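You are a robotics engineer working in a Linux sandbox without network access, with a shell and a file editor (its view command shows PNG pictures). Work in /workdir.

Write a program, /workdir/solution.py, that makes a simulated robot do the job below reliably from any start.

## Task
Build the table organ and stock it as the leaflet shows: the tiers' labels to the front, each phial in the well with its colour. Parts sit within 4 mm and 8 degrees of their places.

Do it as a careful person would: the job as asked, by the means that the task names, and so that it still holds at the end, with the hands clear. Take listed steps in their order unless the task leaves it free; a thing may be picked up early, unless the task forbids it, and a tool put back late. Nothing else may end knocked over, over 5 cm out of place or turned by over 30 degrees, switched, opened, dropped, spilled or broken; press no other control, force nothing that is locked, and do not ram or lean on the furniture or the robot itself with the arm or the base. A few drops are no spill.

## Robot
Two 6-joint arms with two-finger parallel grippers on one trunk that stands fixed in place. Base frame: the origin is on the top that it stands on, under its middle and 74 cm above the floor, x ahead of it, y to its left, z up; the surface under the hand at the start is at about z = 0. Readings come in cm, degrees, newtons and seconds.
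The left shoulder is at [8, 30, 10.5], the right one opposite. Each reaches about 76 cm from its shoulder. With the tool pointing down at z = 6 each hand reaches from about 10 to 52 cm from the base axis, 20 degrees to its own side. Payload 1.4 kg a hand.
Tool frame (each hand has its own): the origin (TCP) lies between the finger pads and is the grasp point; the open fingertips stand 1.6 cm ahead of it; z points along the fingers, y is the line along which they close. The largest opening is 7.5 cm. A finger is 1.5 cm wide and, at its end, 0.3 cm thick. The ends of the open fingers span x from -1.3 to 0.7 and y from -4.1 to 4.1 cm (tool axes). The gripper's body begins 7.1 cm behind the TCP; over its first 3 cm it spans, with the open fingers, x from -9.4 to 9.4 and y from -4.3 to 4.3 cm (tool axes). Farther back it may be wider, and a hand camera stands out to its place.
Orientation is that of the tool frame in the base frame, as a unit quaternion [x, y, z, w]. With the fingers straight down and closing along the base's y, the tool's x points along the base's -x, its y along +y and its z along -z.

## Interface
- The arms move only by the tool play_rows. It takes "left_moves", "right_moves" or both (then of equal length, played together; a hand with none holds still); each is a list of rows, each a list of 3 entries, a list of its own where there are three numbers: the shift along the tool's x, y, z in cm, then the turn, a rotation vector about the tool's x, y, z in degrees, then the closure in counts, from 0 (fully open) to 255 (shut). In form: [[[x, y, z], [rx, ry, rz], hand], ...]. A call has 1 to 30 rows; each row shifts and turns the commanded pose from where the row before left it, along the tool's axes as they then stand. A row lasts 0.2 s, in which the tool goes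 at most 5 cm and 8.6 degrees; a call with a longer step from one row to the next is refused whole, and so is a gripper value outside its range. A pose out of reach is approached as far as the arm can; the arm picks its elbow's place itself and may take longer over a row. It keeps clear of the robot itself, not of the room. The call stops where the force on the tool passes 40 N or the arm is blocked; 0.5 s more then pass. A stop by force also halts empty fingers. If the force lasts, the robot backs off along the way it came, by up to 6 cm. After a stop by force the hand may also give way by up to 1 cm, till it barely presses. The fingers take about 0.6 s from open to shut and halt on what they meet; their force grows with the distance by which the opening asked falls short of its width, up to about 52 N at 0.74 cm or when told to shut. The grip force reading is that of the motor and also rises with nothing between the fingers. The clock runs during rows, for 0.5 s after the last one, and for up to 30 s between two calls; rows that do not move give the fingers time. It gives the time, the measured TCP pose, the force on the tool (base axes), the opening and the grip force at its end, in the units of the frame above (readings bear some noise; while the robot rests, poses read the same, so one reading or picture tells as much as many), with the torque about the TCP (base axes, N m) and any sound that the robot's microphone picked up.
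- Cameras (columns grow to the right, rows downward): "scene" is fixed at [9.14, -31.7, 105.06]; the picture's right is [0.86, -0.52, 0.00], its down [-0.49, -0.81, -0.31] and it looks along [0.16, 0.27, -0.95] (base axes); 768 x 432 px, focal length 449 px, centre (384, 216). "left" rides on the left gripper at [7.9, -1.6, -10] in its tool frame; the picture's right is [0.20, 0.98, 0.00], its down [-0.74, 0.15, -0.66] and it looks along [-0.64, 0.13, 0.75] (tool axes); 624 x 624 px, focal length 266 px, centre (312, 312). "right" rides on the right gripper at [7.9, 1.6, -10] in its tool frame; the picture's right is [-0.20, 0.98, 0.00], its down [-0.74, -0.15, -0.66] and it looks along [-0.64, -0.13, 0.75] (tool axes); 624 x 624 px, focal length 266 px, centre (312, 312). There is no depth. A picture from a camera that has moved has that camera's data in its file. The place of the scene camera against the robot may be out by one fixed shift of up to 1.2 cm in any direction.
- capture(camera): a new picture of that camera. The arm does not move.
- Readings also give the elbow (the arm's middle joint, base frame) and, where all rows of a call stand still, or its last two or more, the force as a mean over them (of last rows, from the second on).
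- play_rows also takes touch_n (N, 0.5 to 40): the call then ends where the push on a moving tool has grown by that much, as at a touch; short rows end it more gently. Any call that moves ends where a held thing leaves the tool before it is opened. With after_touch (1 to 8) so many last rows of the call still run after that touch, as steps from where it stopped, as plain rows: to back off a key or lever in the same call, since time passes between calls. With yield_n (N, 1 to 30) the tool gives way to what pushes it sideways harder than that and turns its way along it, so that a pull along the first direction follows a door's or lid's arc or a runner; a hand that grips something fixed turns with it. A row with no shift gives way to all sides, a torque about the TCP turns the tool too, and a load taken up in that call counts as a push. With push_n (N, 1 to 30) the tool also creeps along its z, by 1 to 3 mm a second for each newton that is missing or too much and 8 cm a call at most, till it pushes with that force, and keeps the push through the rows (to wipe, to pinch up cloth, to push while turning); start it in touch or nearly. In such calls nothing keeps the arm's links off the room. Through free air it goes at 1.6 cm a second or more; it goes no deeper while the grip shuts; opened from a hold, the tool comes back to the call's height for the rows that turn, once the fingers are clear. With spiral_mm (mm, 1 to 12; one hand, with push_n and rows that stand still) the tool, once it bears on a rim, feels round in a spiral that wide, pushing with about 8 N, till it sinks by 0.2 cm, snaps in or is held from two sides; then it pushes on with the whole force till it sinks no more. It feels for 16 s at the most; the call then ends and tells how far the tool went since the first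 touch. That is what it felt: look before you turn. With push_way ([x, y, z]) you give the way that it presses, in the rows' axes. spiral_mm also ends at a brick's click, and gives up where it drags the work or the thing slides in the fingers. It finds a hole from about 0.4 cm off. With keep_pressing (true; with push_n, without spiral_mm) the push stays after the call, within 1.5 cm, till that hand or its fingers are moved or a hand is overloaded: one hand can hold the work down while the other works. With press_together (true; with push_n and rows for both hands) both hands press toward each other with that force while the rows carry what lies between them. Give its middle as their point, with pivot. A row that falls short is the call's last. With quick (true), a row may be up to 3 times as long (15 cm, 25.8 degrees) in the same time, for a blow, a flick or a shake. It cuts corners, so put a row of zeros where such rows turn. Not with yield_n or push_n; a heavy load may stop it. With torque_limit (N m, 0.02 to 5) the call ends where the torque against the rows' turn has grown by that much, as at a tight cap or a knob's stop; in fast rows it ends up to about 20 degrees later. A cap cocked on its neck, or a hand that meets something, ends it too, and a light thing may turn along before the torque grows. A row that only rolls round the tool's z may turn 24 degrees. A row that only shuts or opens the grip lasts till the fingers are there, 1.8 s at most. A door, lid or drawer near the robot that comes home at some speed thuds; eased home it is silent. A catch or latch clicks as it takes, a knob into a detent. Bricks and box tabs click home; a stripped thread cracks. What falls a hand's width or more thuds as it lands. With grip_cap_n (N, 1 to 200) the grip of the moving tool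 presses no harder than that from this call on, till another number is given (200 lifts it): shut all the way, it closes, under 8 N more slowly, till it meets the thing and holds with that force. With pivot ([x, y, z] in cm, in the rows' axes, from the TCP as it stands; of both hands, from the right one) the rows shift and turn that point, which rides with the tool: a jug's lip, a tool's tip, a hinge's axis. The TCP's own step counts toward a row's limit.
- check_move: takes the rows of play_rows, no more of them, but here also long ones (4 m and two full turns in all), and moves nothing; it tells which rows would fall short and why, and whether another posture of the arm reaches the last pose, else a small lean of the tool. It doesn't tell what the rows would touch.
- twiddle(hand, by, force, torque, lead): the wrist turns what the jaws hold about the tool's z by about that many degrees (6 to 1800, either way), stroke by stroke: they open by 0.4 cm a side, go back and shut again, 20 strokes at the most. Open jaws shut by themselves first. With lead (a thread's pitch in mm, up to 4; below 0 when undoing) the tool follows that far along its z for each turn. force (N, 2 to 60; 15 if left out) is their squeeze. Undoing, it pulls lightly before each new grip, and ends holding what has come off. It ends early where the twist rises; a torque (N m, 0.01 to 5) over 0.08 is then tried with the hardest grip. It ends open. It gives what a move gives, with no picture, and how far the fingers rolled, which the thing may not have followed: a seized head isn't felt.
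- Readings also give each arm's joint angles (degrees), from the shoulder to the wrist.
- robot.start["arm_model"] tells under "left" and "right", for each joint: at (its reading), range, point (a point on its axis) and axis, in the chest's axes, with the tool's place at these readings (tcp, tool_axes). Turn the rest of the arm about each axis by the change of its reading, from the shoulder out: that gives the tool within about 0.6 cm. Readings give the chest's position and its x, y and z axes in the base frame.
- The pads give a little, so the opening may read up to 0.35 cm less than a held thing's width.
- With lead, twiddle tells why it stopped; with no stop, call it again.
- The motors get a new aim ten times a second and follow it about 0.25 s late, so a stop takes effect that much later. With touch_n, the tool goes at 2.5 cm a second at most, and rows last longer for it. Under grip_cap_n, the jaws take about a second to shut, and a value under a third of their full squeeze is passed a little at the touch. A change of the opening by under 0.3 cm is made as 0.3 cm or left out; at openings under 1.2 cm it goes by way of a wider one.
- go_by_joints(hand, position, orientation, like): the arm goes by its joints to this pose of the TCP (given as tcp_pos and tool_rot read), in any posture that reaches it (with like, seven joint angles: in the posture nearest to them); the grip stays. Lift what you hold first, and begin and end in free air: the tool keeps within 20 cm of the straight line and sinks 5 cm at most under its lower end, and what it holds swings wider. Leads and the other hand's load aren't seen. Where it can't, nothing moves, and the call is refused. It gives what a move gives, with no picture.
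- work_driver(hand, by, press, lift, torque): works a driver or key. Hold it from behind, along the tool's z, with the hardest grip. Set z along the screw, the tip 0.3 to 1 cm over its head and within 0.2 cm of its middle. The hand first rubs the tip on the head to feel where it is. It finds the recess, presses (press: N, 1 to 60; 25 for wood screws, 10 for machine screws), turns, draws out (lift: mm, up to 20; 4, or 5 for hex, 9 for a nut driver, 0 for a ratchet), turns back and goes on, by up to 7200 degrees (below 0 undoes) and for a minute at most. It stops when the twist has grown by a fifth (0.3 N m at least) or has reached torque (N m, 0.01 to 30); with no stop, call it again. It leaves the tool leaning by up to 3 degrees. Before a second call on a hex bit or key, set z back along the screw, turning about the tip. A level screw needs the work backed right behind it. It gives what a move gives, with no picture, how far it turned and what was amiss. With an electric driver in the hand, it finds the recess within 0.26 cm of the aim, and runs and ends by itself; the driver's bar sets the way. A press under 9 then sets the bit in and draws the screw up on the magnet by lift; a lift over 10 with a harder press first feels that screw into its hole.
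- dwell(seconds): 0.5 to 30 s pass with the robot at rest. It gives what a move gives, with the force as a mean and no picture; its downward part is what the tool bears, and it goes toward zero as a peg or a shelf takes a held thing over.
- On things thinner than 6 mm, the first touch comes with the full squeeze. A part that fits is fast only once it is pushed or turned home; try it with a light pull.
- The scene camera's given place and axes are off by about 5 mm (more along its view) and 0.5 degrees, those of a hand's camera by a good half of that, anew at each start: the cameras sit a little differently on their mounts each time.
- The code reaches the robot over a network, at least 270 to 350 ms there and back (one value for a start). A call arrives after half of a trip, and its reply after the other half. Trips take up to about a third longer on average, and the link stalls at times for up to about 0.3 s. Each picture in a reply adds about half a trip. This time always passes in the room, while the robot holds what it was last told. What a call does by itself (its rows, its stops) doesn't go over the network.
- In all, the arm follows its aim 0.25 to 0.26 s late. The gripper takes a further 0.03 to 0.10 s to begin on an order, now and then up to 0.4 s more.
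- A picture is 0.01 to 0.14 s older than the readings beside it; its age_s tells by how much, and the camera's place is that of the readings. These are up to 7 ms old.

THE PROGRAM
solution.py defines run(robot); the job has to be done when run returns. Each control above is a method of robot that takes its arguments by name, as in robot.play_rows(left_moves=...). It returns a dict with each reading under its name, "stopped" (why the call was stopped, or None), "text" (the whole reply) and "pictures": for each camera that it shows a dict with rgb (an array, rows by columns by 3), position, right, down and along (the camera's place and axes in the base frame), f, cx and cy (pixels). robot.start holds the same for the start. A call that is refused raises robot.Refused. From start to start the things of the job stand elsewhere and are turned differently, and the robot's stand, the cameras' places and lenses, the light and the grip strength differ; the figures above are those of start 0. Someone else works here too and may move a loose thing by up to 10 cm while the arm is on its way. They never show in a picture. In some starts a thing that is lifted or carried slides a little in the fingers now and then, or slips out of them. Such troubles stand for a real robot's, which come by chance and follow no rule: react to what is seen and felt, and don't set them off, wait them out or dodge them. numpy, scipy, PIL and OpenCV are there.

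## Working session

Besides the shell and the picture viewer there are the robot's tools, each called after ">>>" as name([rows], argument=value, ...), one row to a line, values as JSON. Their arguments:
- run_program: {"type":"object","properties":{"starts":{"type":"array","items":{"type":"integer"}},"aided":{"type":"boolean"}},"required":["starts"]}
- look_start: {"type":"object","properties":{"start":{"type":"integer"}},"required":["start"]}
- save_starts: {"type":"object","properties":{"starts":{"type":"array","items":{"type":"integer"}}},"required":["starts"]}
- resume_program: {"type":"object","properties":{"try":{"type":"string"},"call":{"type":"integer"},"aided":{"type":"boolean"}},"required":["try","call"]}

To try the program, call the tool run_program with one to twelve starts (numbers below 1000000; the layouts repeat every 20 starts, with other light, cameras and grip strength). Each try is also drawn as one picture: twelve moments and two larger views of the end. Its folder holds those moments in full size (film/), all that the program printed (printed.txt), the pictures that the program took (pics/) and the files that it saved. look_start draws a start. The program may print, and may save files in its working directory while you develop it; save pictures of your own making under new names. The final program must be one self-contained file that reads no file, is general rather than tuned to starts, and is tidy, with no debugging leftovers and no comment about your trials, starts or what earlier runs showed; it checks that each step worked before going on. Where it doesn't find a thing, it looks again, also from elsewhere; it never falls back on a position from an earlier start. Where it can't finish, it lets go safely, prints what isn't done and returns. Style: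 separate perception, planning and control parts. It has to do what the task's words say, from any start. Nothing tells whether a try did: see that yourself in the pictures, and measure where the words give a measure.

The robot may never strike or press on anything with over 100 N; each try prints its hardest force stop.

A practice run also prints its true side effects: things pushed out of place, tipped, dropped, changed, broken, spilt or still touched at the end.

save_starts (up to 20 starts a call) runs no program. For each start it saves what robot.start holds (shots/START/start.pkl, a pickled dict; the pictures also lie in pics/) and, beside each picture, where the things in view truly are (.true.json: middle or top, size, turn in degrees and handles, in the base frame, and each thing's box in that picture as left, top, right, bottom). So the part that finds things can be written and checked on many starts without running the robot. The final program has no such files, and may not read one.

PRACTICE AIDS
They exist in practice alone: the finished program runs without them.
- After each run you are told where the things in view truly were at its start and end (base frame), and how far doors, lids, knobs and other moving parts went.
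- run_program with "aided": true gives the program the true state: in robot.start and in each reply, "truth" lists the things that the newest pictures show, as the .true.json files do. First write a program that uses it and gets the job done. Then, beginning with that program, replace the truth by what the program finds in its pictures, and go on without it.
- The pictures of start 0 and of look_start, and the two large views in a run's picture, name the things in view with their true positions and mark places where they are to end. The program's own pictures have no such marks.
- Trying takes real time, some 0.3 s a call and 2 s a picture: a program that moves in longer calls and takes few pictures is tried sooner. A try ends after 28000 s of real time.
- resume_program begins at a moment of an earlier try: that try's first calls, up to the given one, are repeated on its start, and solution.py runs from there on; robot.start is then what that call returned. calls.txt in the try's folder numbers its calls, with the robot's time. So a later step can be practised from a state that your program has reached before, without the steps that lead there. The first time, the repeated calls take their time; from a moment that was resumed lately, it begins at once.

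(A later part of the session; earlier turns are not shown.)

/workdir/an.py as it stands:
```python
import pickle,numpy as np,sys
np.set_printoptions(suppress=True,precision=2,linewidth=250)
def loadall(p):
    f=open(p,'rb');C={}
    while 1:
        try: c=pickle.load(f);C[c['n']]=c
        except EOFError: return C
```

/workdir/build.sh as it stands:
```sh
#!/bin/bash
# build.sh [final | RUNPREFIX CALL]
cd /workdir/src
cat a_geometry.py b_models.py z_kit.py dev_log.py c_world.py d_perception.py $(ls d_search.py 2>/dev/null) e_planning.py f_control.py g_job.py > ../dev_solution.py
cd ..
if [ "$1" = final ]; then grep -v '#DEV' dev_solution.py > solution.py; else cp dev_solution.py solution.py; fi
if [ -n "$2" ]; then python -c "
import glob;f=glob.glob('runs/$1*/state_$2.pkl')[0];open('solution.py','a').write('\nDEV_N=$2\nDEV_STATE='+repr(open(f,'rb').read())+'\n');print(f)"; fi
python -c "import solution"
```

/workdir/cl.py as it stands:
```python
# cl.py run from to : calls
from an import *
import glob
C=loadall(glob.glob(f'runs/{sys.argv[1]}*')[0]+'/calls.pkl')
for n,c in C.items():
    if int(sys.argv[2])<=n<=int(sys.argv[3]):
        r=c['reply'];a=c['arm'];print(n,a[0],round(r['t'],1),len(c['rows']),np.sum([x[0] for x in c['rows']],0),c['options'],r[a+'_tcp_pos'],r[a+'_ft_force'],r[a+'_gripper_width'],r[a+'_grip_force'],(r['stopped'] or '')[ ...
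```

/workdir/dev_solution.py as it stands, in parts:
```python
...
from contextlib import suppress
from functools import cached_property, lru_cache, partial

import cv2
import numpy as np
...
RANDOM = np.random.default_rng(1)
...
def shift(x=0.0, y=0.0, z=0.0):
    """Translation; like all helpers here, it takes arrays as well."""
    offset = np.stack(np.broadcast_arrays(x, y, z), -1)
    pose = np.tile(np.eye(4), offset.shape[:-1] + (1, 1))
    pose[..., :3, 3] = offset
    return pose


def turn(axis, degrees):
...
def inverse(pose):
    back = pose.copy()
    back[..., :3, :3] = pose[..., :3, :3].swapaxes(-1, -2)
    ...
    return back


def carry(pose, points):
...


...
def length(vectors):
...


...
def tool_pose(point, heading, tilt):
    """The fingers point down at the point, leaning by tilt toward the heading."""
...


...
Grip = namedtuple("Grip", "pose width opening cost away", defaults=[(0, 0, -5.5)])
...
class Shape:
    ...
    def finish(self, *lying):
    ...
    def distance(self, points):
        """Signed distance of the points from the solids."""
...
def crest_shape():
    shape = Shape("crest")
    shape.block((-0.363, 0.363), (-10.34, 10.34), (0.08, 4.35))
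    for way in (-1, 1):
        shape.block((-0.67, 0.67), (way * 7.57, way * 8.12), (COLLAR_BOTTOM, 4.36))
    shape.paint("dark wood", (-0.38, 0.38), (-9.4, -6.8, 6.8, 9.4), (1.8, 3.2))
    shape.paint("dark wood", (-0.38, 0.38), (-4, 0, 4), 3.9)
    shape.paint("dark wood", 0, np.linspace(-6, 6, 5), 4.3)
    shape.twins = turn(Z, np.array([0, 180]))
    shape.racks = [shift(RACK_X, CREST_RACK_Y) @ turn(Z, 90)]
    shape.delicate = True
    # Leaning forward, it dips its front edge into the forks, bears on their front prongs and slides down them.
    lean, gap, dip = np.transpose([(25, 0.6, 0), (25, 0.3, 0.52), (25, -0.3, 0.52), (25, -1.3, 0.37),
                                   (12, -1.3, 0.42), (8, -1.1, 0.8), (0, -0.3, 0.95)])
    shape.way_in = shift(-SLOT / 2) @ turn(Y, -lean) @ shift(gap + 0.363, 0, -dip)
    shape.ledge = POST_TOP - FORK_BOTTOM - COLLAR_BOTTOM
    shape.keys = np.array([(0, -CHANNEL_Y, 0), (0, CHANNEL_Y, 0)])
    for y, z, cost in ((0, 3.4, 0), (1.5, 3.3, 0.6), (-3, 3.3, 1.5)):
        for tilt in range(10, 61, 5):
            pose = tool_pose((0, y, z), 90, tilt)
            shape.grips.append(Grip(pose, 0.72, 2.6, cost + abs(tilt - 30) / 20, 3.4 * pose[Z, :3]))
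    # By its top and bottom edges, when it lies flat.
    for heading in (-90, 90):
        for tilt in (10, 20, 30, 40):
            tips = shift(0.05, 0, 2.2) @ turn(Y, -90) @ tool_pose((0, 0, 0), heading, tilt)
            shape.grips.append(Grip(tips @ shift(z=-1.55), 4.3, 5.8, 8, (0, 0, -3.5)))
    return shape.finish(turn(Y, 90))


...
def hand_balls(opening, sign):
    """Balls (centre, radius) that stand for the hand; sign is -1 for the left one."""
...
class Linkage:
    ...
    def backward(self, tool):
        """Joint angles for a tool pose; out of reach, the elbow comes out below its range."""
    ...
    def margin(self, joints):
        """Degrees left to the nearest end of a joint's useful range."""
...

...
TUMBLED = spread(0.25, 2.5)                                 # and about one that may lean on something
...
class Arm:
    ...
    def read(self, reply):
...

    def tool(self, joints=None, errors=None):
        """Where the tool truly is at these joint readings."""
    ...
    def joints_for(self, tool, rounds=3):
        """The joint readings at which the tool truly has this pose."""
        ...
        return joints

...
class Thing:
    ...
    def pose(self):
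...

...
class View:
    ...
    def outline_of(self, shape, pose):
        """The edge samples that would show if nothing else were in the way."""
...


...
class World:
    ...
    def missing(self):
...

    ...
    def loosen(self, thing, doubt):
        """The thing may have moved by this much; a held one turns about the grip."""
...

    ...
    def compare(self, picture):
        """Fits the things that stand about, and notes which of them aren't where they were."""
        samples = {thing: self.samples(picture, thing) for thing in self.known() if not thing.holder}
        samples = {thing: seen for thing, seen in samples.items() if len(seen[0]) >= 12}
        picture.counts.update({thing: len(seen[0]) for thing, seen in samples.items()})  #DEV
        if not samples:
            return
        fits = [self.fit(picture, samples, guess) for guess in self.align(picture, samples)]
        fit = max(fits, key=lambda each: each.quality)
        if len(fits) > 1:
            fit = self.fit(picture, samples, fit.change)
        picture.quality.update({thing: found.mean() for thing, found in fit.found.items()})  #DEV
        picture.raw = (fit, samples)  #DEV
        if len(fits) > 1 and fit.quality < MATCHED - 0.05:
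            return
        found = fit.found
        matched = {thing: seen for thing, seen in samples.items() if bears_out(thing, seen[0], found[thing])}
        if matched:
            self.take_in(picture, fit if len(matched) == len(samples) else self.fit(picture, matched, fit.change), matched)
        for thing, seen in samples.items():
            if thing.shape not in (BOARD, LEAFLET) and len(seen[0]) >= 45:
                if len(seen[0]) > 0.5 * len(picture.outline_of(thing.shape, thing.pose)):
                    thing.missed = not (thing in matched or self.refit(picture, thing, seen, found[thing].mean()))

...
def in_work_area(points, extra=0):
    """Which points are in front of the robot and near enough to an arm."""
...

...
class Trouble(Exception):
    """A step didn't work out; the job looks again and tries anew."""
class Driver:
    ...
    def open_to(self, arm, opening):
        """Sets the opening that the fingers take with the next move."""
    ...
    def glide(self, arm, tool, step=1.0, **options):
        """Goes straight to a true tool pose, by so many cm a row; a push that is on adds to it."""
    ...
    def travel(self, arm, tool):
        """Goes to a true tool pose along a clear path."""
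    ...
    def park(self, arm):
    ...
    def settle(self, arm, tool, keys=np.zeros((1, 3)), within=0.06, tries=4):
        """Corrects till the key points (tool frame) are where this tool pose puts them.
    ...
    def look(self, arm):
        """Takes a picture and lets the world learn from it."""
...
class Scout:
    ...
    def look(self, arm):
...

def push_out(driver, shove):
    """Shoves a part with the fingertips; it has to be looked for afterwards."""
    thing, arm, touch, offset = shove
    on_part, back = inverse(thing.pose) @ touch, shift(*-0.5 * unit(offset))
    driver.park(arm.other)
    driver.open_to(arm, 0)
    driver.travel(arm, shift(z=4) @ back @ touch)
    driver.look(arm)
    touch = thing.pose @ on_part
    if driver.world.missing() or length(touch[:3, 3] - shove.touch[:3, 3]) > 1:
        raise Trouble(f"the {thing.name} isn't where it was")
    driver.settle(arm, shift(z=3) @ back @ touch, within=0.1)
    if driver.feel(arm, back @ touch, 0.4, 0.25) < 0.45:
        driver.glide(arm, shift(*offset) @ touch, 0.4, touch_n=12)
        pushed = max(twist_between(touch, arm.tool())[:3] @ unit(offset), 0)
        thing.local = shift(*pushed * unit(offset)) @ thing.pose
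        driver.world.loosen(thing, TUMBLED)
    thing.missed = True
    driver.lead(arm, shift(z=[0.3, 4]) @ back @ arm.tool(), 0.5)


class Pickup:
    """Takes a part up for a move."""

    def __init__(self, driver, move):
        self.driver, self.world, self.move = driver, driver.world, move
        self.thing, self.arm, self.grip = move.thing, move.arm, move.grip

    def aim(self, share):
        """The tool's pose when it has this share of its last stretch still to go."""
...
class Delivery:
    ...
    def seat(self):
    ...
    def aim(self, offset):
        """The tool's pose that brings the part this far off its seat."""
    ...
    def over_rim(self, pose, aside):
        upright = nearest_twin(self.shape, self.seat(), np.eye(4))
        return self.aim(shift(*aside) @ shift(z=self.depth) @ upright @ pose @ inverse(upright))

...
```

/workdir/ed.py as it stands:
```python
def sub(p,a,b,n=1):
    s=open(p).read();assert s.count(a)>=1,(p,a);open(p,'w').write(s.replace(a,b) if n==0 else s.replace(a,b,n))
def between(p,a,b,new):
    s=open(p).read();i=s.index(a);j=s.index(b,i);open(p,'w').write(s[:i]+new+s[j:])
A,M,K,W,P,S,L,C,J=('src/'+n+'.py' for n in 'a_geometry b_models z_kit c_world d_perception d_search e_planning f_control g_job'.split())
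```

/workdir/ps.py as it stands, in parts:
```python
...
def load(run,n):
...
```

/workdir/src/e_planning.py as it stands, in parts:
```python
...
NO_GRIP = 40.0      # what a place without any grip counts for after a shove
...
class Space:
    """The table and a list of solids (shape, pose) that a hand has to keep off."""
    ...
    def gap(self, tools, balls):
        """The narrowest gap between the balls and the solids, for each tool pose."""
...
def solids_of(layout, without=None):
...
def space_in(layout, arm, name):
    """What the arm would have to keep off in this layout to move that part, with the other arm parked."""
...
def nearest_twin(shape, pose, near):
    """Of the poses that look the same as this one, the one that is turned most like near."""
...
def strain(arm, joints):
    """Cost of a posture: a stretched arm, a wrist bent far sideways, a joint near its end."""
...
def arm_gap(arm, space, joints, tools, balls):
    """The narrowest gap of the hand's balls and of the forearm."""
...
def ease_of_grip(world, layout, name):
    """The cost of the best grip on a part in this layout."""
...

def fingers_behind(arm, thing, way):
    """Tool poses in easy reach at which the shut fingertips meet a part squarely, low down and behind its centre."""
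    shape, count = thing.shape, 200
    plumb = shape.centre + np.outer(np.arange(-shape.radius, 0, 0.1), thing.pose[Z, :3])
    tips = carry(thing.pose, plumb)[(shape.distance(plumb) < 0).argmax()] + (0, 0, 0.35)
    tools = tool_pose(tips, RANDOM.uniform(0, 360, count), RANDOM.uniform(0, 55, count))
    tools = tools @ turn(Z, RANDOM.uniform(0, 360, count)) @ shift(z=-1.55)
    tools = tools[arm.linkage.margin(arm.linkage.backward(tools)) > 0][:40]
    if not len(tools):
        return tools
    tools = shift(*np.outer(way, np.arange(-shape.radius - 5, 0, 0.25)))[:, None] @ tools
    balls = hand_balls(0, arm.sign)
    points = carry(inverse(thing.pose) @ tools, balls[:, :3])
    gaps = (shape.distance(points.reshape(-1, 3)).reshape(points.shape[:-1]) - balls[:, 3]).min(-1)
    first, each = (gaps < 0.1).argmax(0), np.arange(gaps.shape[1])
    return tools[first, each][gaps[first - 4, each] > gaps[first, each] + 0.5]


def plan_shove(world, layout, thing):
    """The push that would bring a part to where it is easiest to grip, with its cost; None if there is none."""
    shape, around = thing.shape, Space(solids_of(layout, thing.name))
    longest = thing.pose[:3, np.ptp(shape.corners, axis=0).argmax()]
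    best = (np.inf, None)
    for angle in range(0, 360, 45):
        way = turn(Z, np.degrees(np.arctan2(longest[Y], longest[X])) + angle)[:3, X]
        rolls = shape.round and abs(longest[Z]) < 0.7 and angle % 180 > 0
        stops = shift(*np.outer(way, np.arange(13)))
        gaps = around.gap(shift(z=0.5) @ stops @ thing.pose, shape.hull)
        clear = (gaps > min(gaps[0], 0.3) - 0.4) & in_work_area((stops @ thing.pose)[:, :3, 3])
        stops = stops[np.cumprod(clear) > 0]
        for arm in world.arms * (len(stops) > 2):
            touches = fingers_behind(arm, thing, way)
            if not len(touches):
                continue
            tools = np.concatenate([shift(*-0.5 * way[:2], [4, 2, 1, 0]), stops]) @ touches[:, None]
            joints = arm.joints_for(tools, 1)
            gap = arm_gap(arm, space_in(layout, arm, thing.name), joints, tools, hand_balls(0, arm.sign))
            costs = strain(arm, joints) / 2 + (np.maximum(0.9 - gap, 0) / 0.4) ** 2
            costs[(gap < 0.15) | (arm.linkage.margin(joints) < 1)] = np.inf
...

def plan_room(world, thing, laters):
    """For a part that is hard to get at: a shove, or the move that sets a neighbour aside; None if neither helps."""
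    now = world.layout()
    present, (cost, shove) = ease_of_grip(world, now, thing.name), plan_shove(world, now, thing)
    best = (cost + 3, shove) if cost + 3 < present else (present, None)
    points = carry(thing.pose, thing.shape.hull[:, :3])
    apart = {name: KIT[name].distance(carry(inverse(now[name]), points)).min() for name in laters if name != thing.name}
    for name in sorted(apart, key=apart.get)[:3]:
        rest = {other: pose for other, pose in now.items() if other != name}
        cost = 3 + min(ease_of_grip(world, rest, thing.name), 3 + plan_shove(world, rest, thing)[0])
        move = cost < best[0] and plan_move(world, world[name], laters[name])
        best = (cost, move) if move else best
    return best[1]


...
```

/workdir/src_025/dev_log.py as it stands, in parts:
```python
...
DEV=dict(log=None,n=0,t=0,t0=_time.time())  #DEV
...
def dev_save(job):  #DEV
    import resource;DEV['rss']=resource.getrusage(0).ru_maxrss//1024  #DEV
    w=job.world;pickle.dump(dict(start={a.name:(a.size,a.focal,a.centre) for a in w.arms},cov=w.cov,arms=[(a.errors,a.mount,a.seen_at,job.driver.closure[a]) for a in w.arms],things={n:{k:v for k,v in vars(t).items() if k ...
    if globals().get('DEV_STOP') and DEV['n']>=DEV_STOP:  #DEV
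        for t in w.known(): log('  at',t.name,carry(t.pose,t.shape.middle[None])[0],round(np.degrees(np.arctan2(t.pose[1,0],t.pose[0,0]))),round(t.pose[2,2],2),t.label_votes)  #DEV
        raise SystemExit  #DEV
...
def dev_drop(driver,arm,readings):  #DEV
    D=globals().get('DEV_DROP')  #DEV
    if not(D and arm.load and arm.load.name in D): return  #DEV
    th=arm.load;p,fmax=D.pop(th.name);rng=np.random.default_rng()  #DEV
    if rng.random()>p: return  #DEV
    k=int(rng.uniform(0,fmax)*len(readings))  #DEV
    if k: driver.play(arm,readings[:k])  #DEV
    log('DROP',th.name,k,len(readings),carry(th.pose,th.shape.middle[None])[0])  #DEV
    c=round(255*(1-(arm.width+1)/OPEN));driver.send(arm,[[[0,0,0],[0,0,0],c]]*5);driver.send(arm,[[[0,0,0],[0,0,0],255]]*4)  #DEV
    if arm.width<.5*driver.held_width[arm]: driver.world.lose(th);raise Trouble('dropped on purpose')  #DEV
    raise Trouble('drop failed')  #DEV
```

View /workdir/v/a.png

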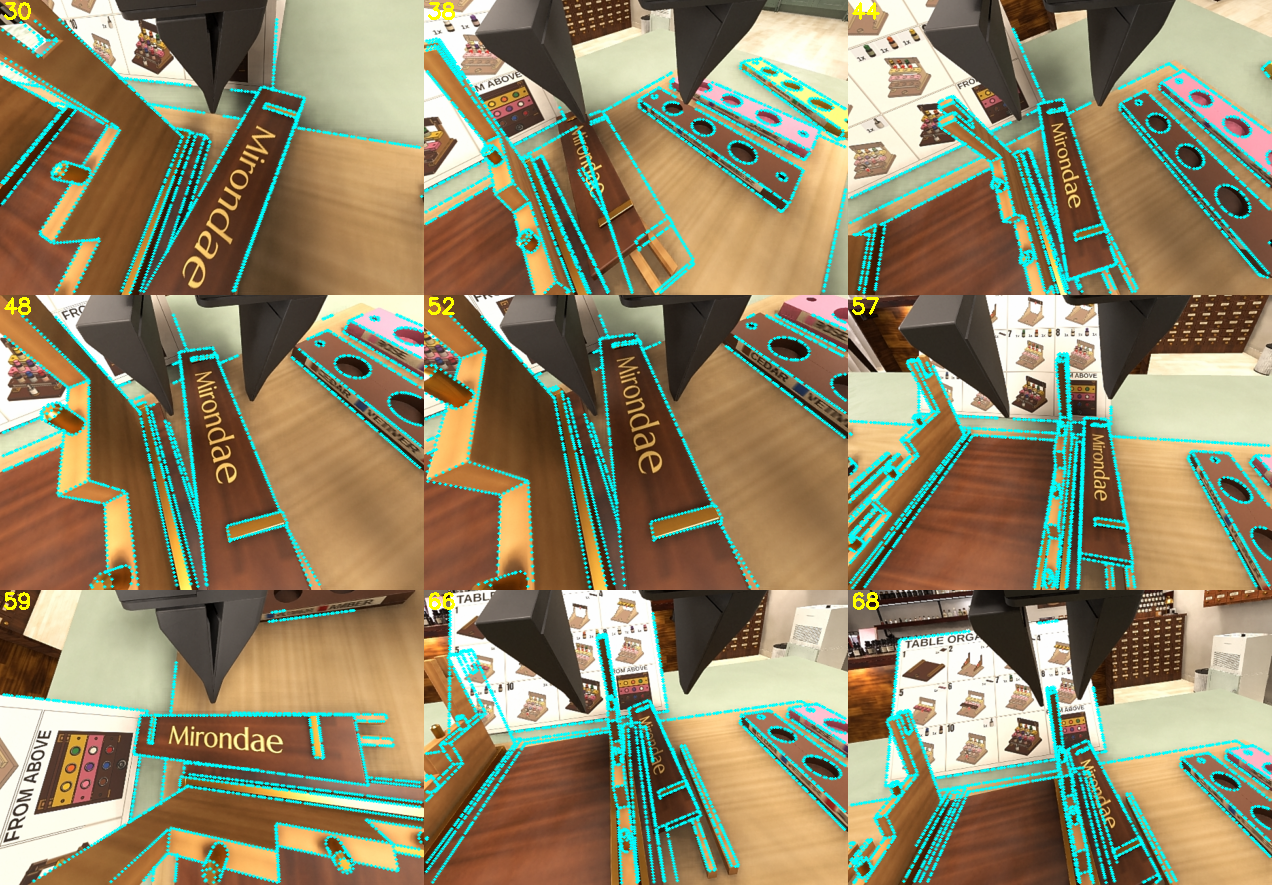

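```bash
cd /workdir && for r in runs/02[1356]_*; do grep -HE "MOVE crest|crest FOUND 1|DROP crest|crest slipped" $r/log.txt | sed 's/runs.//;s/.log.txt//' | awk '{a[NR]=$0} END{if(NR>1)for(i=1;i<=NR;i++)print substr(a[i],1,120)}'; done; grep -hE "tier FOUND 1|side FOUND 1|slipped" runs/02[1356]_*/log.txt | cut -c1-110
cat > /tmp/q.py <<'E'
import glob,pickle,collections,numpy as np
def loadall(f):
    o=[]
    with open(f,'rb') as h:
        try:
            while 1:o.append(pickle.load(h))
        except EOFError: return o
R=collections.defaultdict(list)
for r in sorted(glob.glob('runs/02[135]_*')):
    for l in loadall(r+'/looks.pkl'):
        for n,(q,c) in l['quality'].items():
            if n not in l['held'] and c>=150 and n not in('board','leaflet'):
                R[n.split()[-1]].append(q)
                if q<.5: print(r[5:],l['n'],n,round(q,2),c)
for n,v in R.items(): print(n,len(v),np.percentile(v,[0,.1,1,5,50]).round(2))
E
python /tmp/q.py | tail -60
```

```text
023_start83: 84 MOVE crest right 0.72 final tilt 35 t=173 rss=421
023_start83: 97 TROUBLE the crest slipped out of the hand
023_start83:105   search crest FOUND 1 1.04 0.79 [ 28.94 -28.58   3.24] 90 1.0
023_start83:105 MOVE crest right 0.72 final tilt 40 t=212 rss=421
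023_start91: 23 MOVE crest right 0.72 [ 36.38 -58.54   0.03] tilt 30 t=90 rss=435
023_start91:137 MOVE crest right 0.72 final tilt 40 t=300 rss=504
026_start120:118 MOVE crest right 0.72 final tilt 45 t=234 rss=436
026_start120:135 DROP crest 2 26 [ 34.74 -22.96   7.29]
026_start120:145   search crest FOUND 1 1.01 0.77 [ 35.1  -23.27   3.27] -90 1.0
026_start120:145 MOVE crest right 0.72 final tilt 45 t=281 rss=436
026_start130:175 MOVE crest right 0.72 final tilt 55 t=304 rss=473
026_start130:192 DROP crest 0 31 [ 36.42 -23.96   6.43]
026_start130:200   search crest FOUND 1 0.97 0.7 [ 36.43 -23.99   3.3 ] -90 1.0
026_start130:200 MOVE crest right 0.72 final tilt 55 t=343 rss=473
026_start138:130 MOVE crest right 0.72 final tilt 45 t=249 rss=434
026_start138:145 DROP crest 2 27 [ 33.88 -23.4    7.26]
026_start138:153   search crest FOUND 1 0.78 0.59 [ 63.28 -43.95   5.17] -86 0.92
026_start138:153 MOVE crest right 0.72 final tilt 60 t=287 rss=434
026_start138:172 MOVE crest right 0.72 final tilt 50 t=335 rss=434
026_start141: 90 MOVE crest right 0.72 final tilt 40 t=189 rss=466
026_start141:106 DROP crest 8 25 [ 38.17 -23.67  15.77]
026_start141:114   search crest FOUND 1 1.1 0.76 [ 39.45 -23.31   2.78] 177 0.03
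 97 TROUBLE the crest slipped out of the hand
215 TROUBLE the base tier slipped out of the hand
221   search base tier FOUND 1 1.16 0.93 [ 33.64 -39.65   2.03] 111 1.0
168 TROUBLE the heart tier slipped out of the hand
174   search heart tier FOUND 1 1.03 0.83 [ 35.42 -44.31   2.08] -91 1.0
224 TROUBLE the heart tier slipped out of the hand
230   search heart tier FOUND 1 1.13 0.91 [ 38.59 -46.08   2.11] 93 1.0
329   search base tier FOUND 1 1.2 0.93 [ 33.34 -37.31   2.05] -90 1.0
300   search heart tier FOUND 1 1.14 0.85 [ 36.7  -45.69   1.75] 91 1.0
 82   search left side FOUND 1 1.06 0.76 [34.8   7.66  8.6 ] -1 1.0
228 TROUBLE the head tier slipped out of the hand
234   search head tier FOUND 1 1.17 0.91 [ 35.09 -29.19   1.96] 94 0.99
282   search heart tier FOUND 1 1.15 0.88 [ 33.58 -45.07   2.04] -90 1.0
021_start45 37 head tier 0.37 157
021_start45 39 head tier 0.37 159
021_start45 56 head tier 0.36 211
021_start45 97 head tier 0.26 304
021_start62 16 right side 0.45 284
021_start62 123 heart tier 0.26 250
021_start68 153 heart tier 0.11 404
021_start68 155 heart tier 0.12 390
021_start74 37 head tier 0.3 164
021_start74 39 head tier 0.28 162
021_start74 49 head tier 0.5 151
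021_start74 55 head tier 0.42 234
021_start74 93 head tier 0.28 275
021_start77 11 plinth 0.41 226
021_start77 14 head tier 0.49 216
021_start79 36 head tier 0.31 162
021_start79 38 head tier 0.4 162
021_start79 54 head tier 0.34 184
021_start79 89 head tier 0.34 303
023_start83 37 head tier 0.37 162
023_start83 39 head tier 0.42 167
023_start83 52 head tier 0.35 185
023_start83 87 head tier 0.35 302
023_start84 178 heart tier 0.22 394
023_start84 180 heart tier 0.09 360
023_start91 260 base tier 0.17 421
023_start91 262 base tier 0.1 449
023_start96 209 base tier 0.13 397
023_start96 211 base tier 0.05 333
023_start96 213 base tier 0.24 346
025_start100 164 right side 0.46 243
025_start110 14 right side 0.46 221
025_start119 23 head tier 0.16 221
025_start119 25 head tier 0.27 303
plinth 1988 [0.41 0.55 0.61 0.64 0.71]
tier 3292 [0.05 0.12 0.62 0.71 0.75]
side 1077 [0.45 0.46 0.64 0.67 0.72]
crest 492 [0.56 0.57 0.6  0.65 0.74]
phial 545 [0.61 0.62 0.64 0.67 0.73]
```

```bash
cd /workdir && export OMP_NUM_THREADS=1 && cat > /tmp/e6.py <<'E'
import sys;sys.path.insert(0,'/workdir')
from ed import *
sub(P,"if len(seen[0]) > 0.5 * len(picture.outline_of(thing.shape, thing.pose)):","if len(seen[0]) > min(250, 0.5 * len(picture.outline_of(thing.shape, thing.pose))):")
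between(M,"    # By its top and bottom edges","    return shape.finish(turn(Y, 90))",'''    # By its top and bottom edges when it lies flat, as deep as there is room under it.
    for y, (depth, cost), heading, tilt in product((0, -3, 3), ((0.8, 6), (0.3, 8), (0.05, 13)), (-90, 90), (10, 25, 40)):
        tips = shift(depth, y, 2.2) @ turn(Y, -90) @ tool_pose((0, 0, 0), heading, tilt)
        shape.grips.append(Grip(tips @ shift(z=-1.55), 4.3, 5.8, cost + abs(y) / 2, (0, 0, -3.5)))
''')
sub(A,"from functools import cached_property, lru_cache, partial\n","from functools import cached_property, lru_cache, partial\nfrom itertools import product\n")
sub(L,'''        gaps = around.gap(shift(z=0.5) @ stops @ thing.pose, shape.hull)
        clear = (gaps > min(gaps[0], 0.3) - 0.4) & in_work_area((stops @ thing.pose)[:, :3, 3])
        stops = stops[np.cumprod(clear) > 0]
''','''        gaps = around.gap(shift(z=0.3) @ stops @ thing.pose, shape.hull)
        clear = (gaps > min(gaps[0], 0.2) - 0.25) & in_work_area((stops @ thing.pose)[:, :3, 3])
        stops = stops[np.cumprod(clear) > 0][:-1]
''')
sub(C,'''        upright = nearest_twin(self.shape, self.seat(), np.eye(4))
''','''        """The tool's pose for a pose of the way in; a level hand takes the way that leans from it."""
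        level = self.aim(shift())[Z, Z] > -0.3
        upright = nearest_twin(self.shape, self.seat(), turn(Z, 180 * level))
''')
sub('src/dev_log.py',"p,fmax=D.pop","p,fmin,fmax=D.pop")
sub('src/dev_log.py',"rng.uniform(0,fmax)","rng.uniform(fmin,fmax)")
sub('src/dev_log.py',"if globals().get('DEV_STOP') and DEV['n']>=DEV_STOP:","if globals().get('DEV_STOP') and DEV['n']>=DEV_STOP or 'DEV_UNTIL' in globals() and all(w[n].seated for n in DEV_UNTIL):")
E
python /tmp/e6.py && ./build.sh && python ps.py 026_start141:114 027_start141:156 027_start141:171 && python mock.py 0 2 4 8 | cut -c1-150
```

```text
026_start141:114 ['crest', 'head tier', 'heart tier']
crest [ 39.45 -23.31   2.78] [-0.99 -0.16  0.03] [-0.16  0.01 -0.99] inf
head tier [ 32.79 -29.3    2.04] [0. 0. 1.] [-0. -1.  0.] 1.6112283474256561
1.4 s Move ('head tier', 'right')
[ 23.21 -57.05   0.05] False
027_start141:156 ['crest', 'head tier', 'heart tier']
crest [ 39.42 -23.45   3.04] [-0.97 -0.17 -0.14] [-0.14  0.18 -0.97] 6.036628753987497
head tier [ 28.01 -57.43   0.89] [0. 0. 1.] [-0.5  -0.87  0.  ] 1.3429173952390032
0.9 s Move ('crest', 'right')
[41.16 -8.69 15.34] True
027_start141:171 ['crest', 'head tier', 'heart tier']
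crest [ 39.67 -21.85   2.88] [-0.99 -0.17 -0.03] [-0.17  0.03 -0.99] inf
head tier [ 28.   -57.43   0.89] [0. 0. 1.] [-0.5  -0.87  0.  ] 1.3578886939306718
0.8 s NoneType None
== 0 The organ is built and stocked.
  cpu 6s sim 640s calls 444 gap 0.47
== 2 The organ is built and stocked.
  cpu 7s sim 625s calls 438 gap 0.44
== 4 The organ is built and stocked.
  cpu 7s sim 640s calls 444 gap 0.31
not in truth red phial [25.  16.   1.2]
== 8 The organ is built and stocked.
  cpu 14s sim 740s calls 510 gap 0.38
    MOVE heart tier right 2.1 [ 31.81 -31.33   1.2 ] tilt 10 t=196 rss=None
    MOVE pot left 2.7 [20.29 33.9   1.4 ] tilt 100 t=631 rss=None
    MOVE pot left 2.7 [25.48  5.9   1.2 ] tilt 55 t=661 rss=None
```

```bash
cd /workdir && export OMP_NUM_THREADS=1 && cp -r src src_shove && cat > /tmp/e7.py <<'E'
import sys;sys.path.insert(0,'/workdir')
from ed import *
between(L,'def fingers_behind(','def plan_room','''def fingers_on(arm, thing):
    """Tool poses in easy reach at which the shut fingertips rest on a part, about over its centre."""
    shape, count = thing.shape, 400
    plumb = shape.centre + np.outer(np.arange(0, shape.radius, 0.05), thing.pose[Z, :3])
    tips = carry(thing.pose, plumb)[(shape.distance(plumb) > 0).argmax()]
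    tools = tool_pose(tips, RANDOM.uniform(0, 360, count), RANDOM.uniform(0, 35, count))
    tools = tools @ turn(Z, RANDOM.uniform(0, 360, count)) @ shift(z=-1.6)
    tools = tools[arm.linkage.margin(arm.linkage.backward(tools)) > 0][:60]
    return shift(z=0.7 * abs(tools[:, Z, X])) @ tools


def plan_drag(world, layout, thing):
    """The drag that would bring a part to where it is easiest to grip, with its cost; None if there is none."""
    shape, around = thing.shape, Space(solids_of(layout, thing.name))
    longest = thing.pose[:3, np.ptp(shape.corners, axis=0).argmax()]
    best = (np.inf, None)
    for arm, angle in product(world.arms, range(0, 360, 30)):
        way = turn(Z, np.degrees(np.arctan2(longest[Y], longest[X])) + angle)[:3, X]
        stops = shift(*np.outer(way, np.arange(14)))
        gaps = around.gap(shift(z=0.3) @ stops @ thing.pose, shape.hull)
        clear = (gaps > min(gaps[0], 0.2) - 0.25) & in_work_area((stops @ thing.pose)[:, :3, 3])
        stops, touches = stops[np.cumprod(clear) > 0][:-1], fingers_on(arm, thing)
        if len(stops) < 3 or not len(touches):
            continue
        tools = np.concatenate([shift(z=[4, 2]), stops]) @ touches[:, None]
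        joints = arm.joints_for(tools, 1)
        gap = arm_gap(arm, space_in(layout, arm, thing.name), joints, tools, hand_balls(0, arm.sign))
        costs = strain(arm, joints) / 2 + (np.maximum(1.3 - gap, 0) / 0.5) ** 2 + 10 * (1 + tools[..., Z, Z])
        costs[(gap < 0.3) | (arm.linkage.margin(joints) < 1)] = np.inf
        costs = np.maximum.accumulate(costs, 1)[:, 2:]
        for cm in range(2, len(stops), 2):
            if costs[:, cm].min() < best[0]:
                ease = ease_of_grip(world, {**layout, thing.name: stops[cm] @ thing.pose}, thing.name)
                drag = Drag(thing, arm, touches[costs[:, cm].argmin()], cm * way)
                cost = costs[:, cm].min() + min(ease + cm / 6, NO_GRIP - cm / 2)
                best = min(best, (cost, drag), key=lambda option: option[0])
    return best


''')
for f in (L,J):
    s=open(f).read().replace('Shove','Drag').replace('shove','drag').replace('push_out','drag_out');open(f,'w').write(s)
between(C,'def push_out(','class Pickup','''def drag_out(driver, drag):
    """Draws a part along under the fingertips; it has to be looked for afterwards."""
    thing, arm, touch, offset = drag
    on_part = inverse(thing.pose) @ touch
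    driver.park(arm.other)
    driver.open_to(arm, 0)
    driver.travel(arm, shift(z=4) @ touch)
    driver.look(arm)
    touch = thing.pose @ on_part
    if driver.world.missing() or length(touch[:3, 3] - drag.touch[:3, 3]) > 1:
        raise Trouble(f"the {thing.name} isn't where it was")
    driver.glide(arm, shift(z=1) @ touch, 0.6, touch_n=8)
    driver.settle(arm, shift(z=0.7) @ touch, within=0.1)
    driver.glide(arm, shift(z=-0.1) @ touch, 0.2, touch_n=8)
    begin = arm.tool()
    try:
        driver.glide(arm, shift(*offset) @ begin, 0.4, push_n=3, push_way=(-begin[Z, :3]).tolist())
    finally:
        thing.local, thing.missed = shift(*(arm.tool() - begin)[:2, 3]) @ thing.pose, True
        driver.world.loosen(thing, TUMBLED)
        driver.glide(arm, shift(z=4) @ arm.tool(), 0.6)


''')
E
python /tmp/e7.py && ./build.sh && python ps.py 026_start141:114 027_start141:156 027_start141:171; sed -n '1,6p' runs/027_start141/calls.txt | cut -c1-150;  sed -n '168,174p' runs/027_start141/calls.txt | cut -c1-150
```

```text
026_start141:114 ['crest', 'head tier', 'heart tier']
crest [ 39.45 -23.31   2.78] [-0.99 -0.16  0.03] [-0.16  0.01 -0.99] inf
head tier [ 32.79 -29.3    2.04] [0. 0. 1.] [-0. -1.  0.] 1.6112283474256561
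1.4 s Move ('head tier', 'right')
1 1.8 s play_rows
2 3.7 s play_rows
3 6.0 s play_rows
4 8.9 s play_rows
5 9.2 s capture
6 15.8 s play_rows
168 332.5 s play_rows
169 335.3 s play_rows
170 339.3 s play_rows
171 339.6 s capture
172 347.7 s play_rows
173 348.1 s capture
174 349.6 s play_rowsTraceback (most recent call last):
  File "/workdir/ps.py", line 15, in <module>
    if isinstance(s,Shove): print(s.touch,s.offset,ease_of_grip(w,{**w.layout(),s.thing.name:shift(*s.offset)@s.thing.pose},s.thing.name))
                    ^^^^^
NameError: name 'Shove' is not defined. Did you mean: 'Shape'?
```

```bash
cd /workdir && export OMP_NUM_THREADS=1 && sed -i 's/Shove/Drag/' ps.py && python ps.py 027_start141:171 && ./build.sh 027_start141 171 && echo "DEV_STOP=110;DEV_UNTIL=['crest']" >> solution.py
```

```text
027_start141:171 ['crest', 'head tier', 'heart tier']
crest [ 39.67 -21.85   2.88] [-0.99 -0.17 -0.03] [-0.17  0.03 -0.99] inf
head tier [ 28.   -57.43   0.89] [0. 0. 1.] [-0.5  -0.87  0.  ] 1.3578886939306718
1.5 s Drag ('crest', 'right')
[[ -0.64   0.77  -0.04  39.64]
 [  0.76   0.64   0.11 -22.07]
 [  0.11   0.04  -0.99   4.96]
 [  0.     0.     0.     1.  ]] [ 0.02 -8.    0.  ] 3.75455362792491
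runs/027_start141/state_171.pkl
```

>>> resume_program(try="027_start141", call=171)

```text
start 141: the program ran to its end; ended at 659 s after 134 calls; force stops 0; side effects: none; picture: runs/028_start141/film.png
truly, at the start (base frame, cm): stepped organ side middle [34.5, 5.5, 8.7], turned -90.0 degrees; stepped organ side middle [34.5, 10.0, 8.7], turned -90.0 degrees; organ crest board middle [34.5, -23.5, 3.4], turned 0.0 degrees; base note tier middle [34.5, -37.3, 2.1], turned -180.0 degrees; brown capped phial middle [32.9, 20.4, 4.2], turned 87.0 degrees; blue capped phial middle [37.4, 28.0, 4.2], turned -90.0 degrees; red capped phial middle [25.0, 16.0, 4.2], turned -90.0 degrees; heart note tier middle [34.5, -45.1, 2.1], turned -180.0 degrees; pink capped phial middle [37.4, 16.0, 4.2], turned -90.0 degrees; purple capped phial middle [25.0, 28.0, 4.2], turned -90.0 degrees; white capped phial middle [31.2, 16.0, 4.2], turned -90.0 degrees; head note tier middle [34.5, -29.5, 2.1], turned -180.0 degrees; yellow capped phial middle [37.4, 22.0, 4.2], turned -90.0 degrees; orange capped phial middle [25.0, 22.0, 4.2], turned -90.0 degrees; green capped phial middle [31.2, 28.0, 4.2], turned -90.0 degrees; china blotter pot middle [43.2, 25.2, 4.3], turned 11.0 degrees
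truly, at the end (base frame, cm): stepped organ side middle [35.5, -17.8, 10.3], turned -90.0 degrees; stepped organ side middle [35.5, -0.2, 10.3], turned -90.0 degrees; organ crest board middle [42.9, -9.0, 17.5], turned 90.0 degrees; base note tier middle [34.5, -37.3, 2.1], turned 180.0 degrees; brown capped phial middle [32.9, 20.4, 4.2], turned 87.0 degrees; blue capped phial middle [37.4, 28.0, 4.2], turned -90.0 degrees; red capped phial middle [25.0, 16.0, 4.2], turned -90.0 degrees; heart note tier middle [34.5, -45.1, 2.1], turned 180.0 degrees; pink capped phial middle [37.4, 16.0, 4.2], turned -90.0 degrees; purple capped phial middle [25.0, 28.0, 4.2], turned -90.0 degrees; white capped phial middle [31.2, 16.0, 4.2], turned -90.0 degrees; head note tier middle [29.7, -57.7, 0.9], turned 150.0 degrees; yellow capped phial middle [37.4, 22.0, 4.2], turned -90.0 degrees; orange capped phial middle [25.0, 22.0, 4.2], turned -90.0 degrees; green capped phial middle [31.2, 28.0, 4.2], turned -90.0 degrees; china blotter pot middle [43.2, 25.2, 4.3], turned 11.0 degrees
```

```bash
cd /workdir && export OMP_NUM_THREADS=1 && grep -vE "look.*[0-9] $|  at " runs/028_start141/log.txt | cut -c1-150 | head -70; python cl.py 028_start141 3 10
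```

```text
  0 MOVE SHOVE crest right [ 39.64 -22.07   4.96] [-0.04  0.11 -0.99] [ 0.02 -8.    0.  ]
  7 MISSING ['crest']
  8   refit crest 0.11 0.43 [ -0.43   1.98   0.52 -17.76   9.2    8.5 ]
  9   look r [ 0.02 -0.05 -0.05] [-0.17  0.01 -0.1 ] 4 boar:36/314 cres:11/304!
  9   search crest none 0 0.69 FLOATS 0.42 [  9.56 -64.35   5.01] -87 1.0
  9 MISSING ['crest']
 10   refit crest 0.11 0.41 [ 0.39 -2.62 -0.04 -3.85 16.64 -2.54]
 11   look r [0.02 0.06 0.04] [ 0.16 -0.19  0.13] 7 boar:43/288 cres:11/250!
 11   search crest none 0 0.55 FLOATS 0.29 [ 39.83 -21.76   5.01] -82 1.0
 11 MISSING ['crest']
 12   refit crest 0.13 0.36 [ -0.63   1.37  -1.22 -11.82   9.84   6.87]
 13   look r [-0.01 -0.    0.  ] [-0.08  0.05 -0.04] 7 cres:13/171!
 13   search crest FOUND 1 0.99  0.72 [ 39.75 -23.64   2.39] -158 0.04
 13 MOVE SHOVE crest right [ 39.88 -24.03   4.48] [-0.14  0.21 -0.97] [ 0.79 -5.95  0.  ]
 20 MISSING ['crest']
 21   refit crest 0.38 0.43 [ -0.99   0.52   0.96 -16.43   8.93   1.95]
 22   look r [-0.01 -0.    0.03] [ 0.02 -0.08 -0.04] 6 cres:38/294!
 22   search crest none 0 0.7  0.42 [ 37.15 -22.44   5.01] -83 1.0
 22 MISSING ['crest']
 23   refit crest 0.26 0.44 [ -0.4    0.    -0.92 -27.76  -4.42   3.85]
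 24   look r [ 0.02 -0.03 -0.01] [-0.05 -0.04 -0.29] 7 cres:26/245!
 24   search crest none 0 0.74  0.46 [ 37.36 -22.96   3.42] 92 1.0
 24 MISSING ['crest']
 25   refit crest 0.31 0.44 [  0.34   1.61  -2.04   9.51   0.15 -13.86]
 26   look r [-0.03 -0.01  0.01] [0.03 0.05 0.17] 9 cres:31/221!
 26   search crest none 1 0.82 FLOATS 0.53 [ 50.74 -34.71  14.63] -114 0.98
 26 MISSING ['crest']
 27   refit crest 0.15 0.54 [  0.3    2.15   0.7  -11.8   -5.35   9.79]
 28   look r [0.05 0.01 0.02] [ 0.05 -0.12  0.25] 7 cres:15/182!
 28   search crest none 0 0.69  0.44 [ 37.31 -22.97   3.42] 92 1.0
 28 MISSING ['crest']
 30   refit crest 0.42 0.59 [ -0.65  -0.34  -1.24  -3.9    2.72 -14.27]
 31   look l [-0.14 -0.   -0.03] [ 0.21 -0.02 -0.09] 7 cres:42/135!
 31   search crest FOUND 0 0.89  0.61 [ 39.89 -24.71   1.87] -78 0.0
 31 MOVE SHOVE crest right [ 40.06 -24.72   3.9 ] [-0.16 -0.02 -0.99] [-1.26 -3.79  0.  ]
 39 MISSING ['crest']
 40   refit crest 0.16 0.41 [ -0.04  -0.94  -0.25 -28.37   2.13   1.86]
 41   look r [ 0.03  0.03 -0.01] [ 0.13  0.09 -0.24] 7 cres:16/274!
 41   search crest FOUND 0 0.94  0.67 [ 39.8  -24.99   1.87] -75 0.0
 41 MOVE SHOVE crest right [ 39.93 -25.3    3.89] [-0.14  0.16 -0.98] [ 1.03 -3.87  0.  ]
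 48 MISSING ['crest']
 49   refit crest 0.31 0.48 [ -0.03  -0.36   0.03 -26.02  -4.37   0.15]
 50   look r [ 0.01 -0.05  0.02] [-0.01  0.04 -0.3 ] 6 leaf:42/58 cres:31/274!
 50   search crest FOUND 0 1.01  0.72 [ 39.64 -25.07   1.87] -75 0.0
 50 MOVE SHOVE crest right [ 39.35 -25.55   3.98] [ 0.13  0.27 -0.96] [ 1.03 -3.86  0.  ]
 57 MISSING ['crest']
 58   refit crest 0.35 0.37 [ -0.93  -0.22   0.41 -17.58   2.72   0.17]
 59   look r [0.01 0.05 0.01] [ 0.2  -0.13  0.08] 11 cres:35/296! pot:40/35
 59   search crest FOUND 0 1.05  0.75 [ 39.95 -25.08   1.87] -76 0.0
 59 MOVE SHOVE crest right [ 40.06 -25.38   3.91] [-0.12  0.15 -0.98] [ 1.   -3.87  0.  ]
 68 MISSING ['crest']
 69   refit crest 0.26 0.47 [ -0.17  -0.27  -0.29 -32.92  -8.79   0.74]
 70   look r [-0.    0.03 -0.  ] [ 0.1   0.19 -0.15] 7 cres:26/251!
 70   search crest FOUND 0 1.04  0.76 [ 39.69 -25.15   1.87] -75 0.0
 70 MOVE crest right 4.3 [ 32.53 -28.58   1.89] tilt 90 t=543 rss=326
 79   before grip [-0.06  0.02  0.02]
 80   width 4.33 4.3
 83   look r [-0.05  0.03 -0.01] [0.09 0.16 0.02] 6 cres:47/226
 83   in hand [ 0.04 -0.01 -0.05] [ 0.01 -0.04 -0.01] 4.33
 85   look r [-0.02 -0.01  0.01] [0.05 0.02 0.36] 7 cres:50/226
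 86   SLID crest 0.49 0.54 [ 0.18  0.02  0.03  2.31 -1.   -0.07]
 87   look r [ 0.02  0.01 -0.  ] [ 0.03 -0.01 -0.15] 7 cres:54/229
 92   hover (0, 0, 0) [ 0.18 -0.33 -0.01  0.18 -0.34  0.03] [-0.35 -0.12 -0.03] [-1.4  1.1  4.3]
 93     push False [-0.08  0.28 -0.08] [1.9 0.6 4.1]
 94     push False [-0.08  0.2  -0.06] [-2.6  0.1  4.4]
 95     push False [-0.06  0.21 -0.07] [ 1.4 -0.4  3.5]
 96   look r [ 0.04 -0.03  0.  ] [-0.18 -0.1  -0.03] 7 cres:55/256
 96   down [ 0.12 -0.33  0.01  0.12 -0.22  0.1 ] [ 0.02 -0.31  0.35] [ 1.4 -0.4  3.5]
 99 MOVE crest right 4.3 final tilt 90 t=593 rss=375
109   before grip [-0.03  0.07  0.06]
3 r 349.8 6 [-0.3  -0.13  3.06] {'touch_n': 8} [41.37, -21.9, 5.95] [-0.5, -0.5, 1.6] 0.0 36.3 
4 r 350.9 1 [-0.14 -0.11  0.25] {} [41.4, -22.07, 5.74] [-0.6, -0.5, 1.2] 0.0 36.1 
5 r 352.8 5 [-0.05 -0.1   0.91] {'touch_n': 8} [41.4, -22.14, 4.79] [1.0, 0.8, 0.4] 0.0 36.0 
6 r 358.1 22 [-6.08 -5.79 -0.58] {'push_n': 3, 'push_way': [-0.096426688215502, -0.020671085657188473, 0.9951254192399788]} [41.62, -30.57, 3.08] [-0.9, 0.7, 0.0] 0.0 36.4 
7 r 360.4 7 [ 0.09  0.29 -3.99] {} [41.75, -30.47, 6.89] [-1.0, 0.1, -1.1] 0.0 36.4 
8 r 363.4 10 [-0.49  2.01 -8.04] {} [42.62, -29.44, 14.83] [-2.5, 0.0, -1.0] 7.49 0.0 
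10 r 371.3 23 [ 5.28 -4.95 -3.  ] {} [34.8, -30.45, 15.26] [-1.6, 1.2, -1.7] 7.49 0.1 
```

```bash
cd /workdir && export OMP_NUM_THREADS=1 && python ov.py 028_start141 0.68 3 2 9 13 22 31 41 59 70 85; python cl.py 028_start141 17 20;python cl.py 028_start141 35 39;python cl.py 028_start141 45 48; tail -32 runs/028_start141/log.txt | grep -v "  at " | cut -c1-140
```

```text
17 r 388.9 1 [-0.06 -0.08  0.19] {} [41.54, -24.36, 5.6] [-0.1, 0.0, -0.6] 0.0 37.1 
18 r 390.7 5 [-0.08 -0.15  0.89] {'touch_n': 8} [41.51, -24.29, 4.69] [-1.6, -0.8, -0.5] 0.0 36.2 
19 r 394.8 16 [-1.63 -5.88 -1.41] {'push_n': 3, 'push_way': [-0.17512293926010708, -0.20373592351121123, 0.9632360196836155]} [42.34, -30.03, 2.58] [-1.6, 1.9, 2.7] 0.0 36.4 
20 r 397.1 7 [ 0.36  0.94 -3.87] {} [42.59, -30.3, 6.13] [-0.9, 1.0, -0.5] 0.0 36.0 
35 r 452.4 6 [-0.44  0.22  3.05] {'touch_n': 8} [41.5, -25.13, 5.13] [-0.6, 0.7, 0.0] 0.0 37.3 
36 r 453.5 1 [0.03 0.06 0.25] {} [41.49, -25.15, 4.8] [2.9, 0.3, -0.1] 0.0 37.3 
37 r 455.3 4 [0.01 0.17 0.78] {'touch_n': 8} [41.49, -24.83, 4.62] [-1.4, 0.7, 0.7] 0.0 37.4 stopped in row 4 (right hand): the force on the tool changed by as much as was asked; the 
38 r 458.4 11 [-4.18 -0.15 -0.36] {'push_n': 3, 'push_way': [-0.08096369899121446, 0.2765536486003415, 0.9575818288227376]} [40.39, -28.97, 3.49] [-0.3, -0.6, -1.1] 0.0 37.2 
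39 r 460.6 7 [ 0.4  -0.76 -3.9 ] {} [40.43, -28.97, 7.51] [1.5, -0.1, -0.4] 0.0 37.1 
45 r 478.1 1 [-0.05  0.09  0.27] {} [41.45, -25.28, 4.69] [-1.3, 0.4, 1.3] 0.0 40.1 
46 r 479.8 5 [-0.14  0.15  0.88] {'touch_n': 8} [41.43, -25.17, 4.74] [1.5, 0.3, 1.8] 0.0 39.9 stopped in row 4 (right hand): the force on the tool changed by as much as was asked; the 
47 r 482.9 11 [-3.26  2.55 -0.58] {'push_n': 3, 'push_way': [-0.050167781350316375, 0.21766035640264547, 0.9747344063718383]} [42.52, -29.45, 3.4] [-2.7, 0.6, -0.4] 0.0 40.2 
48 r 485.1 7 [ 0.25 -0.54 -3.95] {} [42.57, -29.36, 7.28] [-0.8, -0.1, -0.9] 0.0 40.3 
120   look r [-0.02  0.05 -0.01] [0.11 0.14 0.14] 7 cres:79/244
121   hover (0, 0, 0) [-0.43 -0.01  2.87 -0.47 -0.01  2.81] [-0.3  24.96  0.06] [0.4 0.1 0. ]
123   entry [0.44 0.09 1.45 0.43 0.09 1.54] [0.29 0.44 0.05] [-0.5  0.6 -0.3]
124   look l [-0.03  0.01 -0.01] [ 0.04 -0.02 -0.  ] 5 cres:68/39
125   look r [-0.02 -0.05 -0.  ] [-0.07 -0.05 -0.15] 6 cres:78/191
125   entered [0.45 0.   1.46 0.39 0.   1.53] [0.25 0.56 0.2 ] [-0.5  0.6 -0.3]
127   ledge [ 0.01 -0.01  1.33 -0.05 -0.01  1.35] [0.07 0.19 0.16] [-0.3  0.5 -1.3]
129   look l [ 0.   -0.01  0.01] [0.   0.01 0.01] 5 cres:70/39
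130   look r [0.   0.01 0.02] [ 0.09 -0.04  0.02] 6 cres:78/185
130   down [-0.03 -0.03 -0.01 -0.05 -0.03 -0.01] [-0.    0.19  0.08] [-0.1 -0.3  0.4]
133   look l [-0.   -0.    0.01] [-0.    0.01  0.  ] 5 
134   look r [-0.01 -0.02  0.01] [-0.01 -0.06 -0.06] 6 
134   placed [-0.1  -0.02 -0.07] [ 0.09  1.68 -0.14]
```

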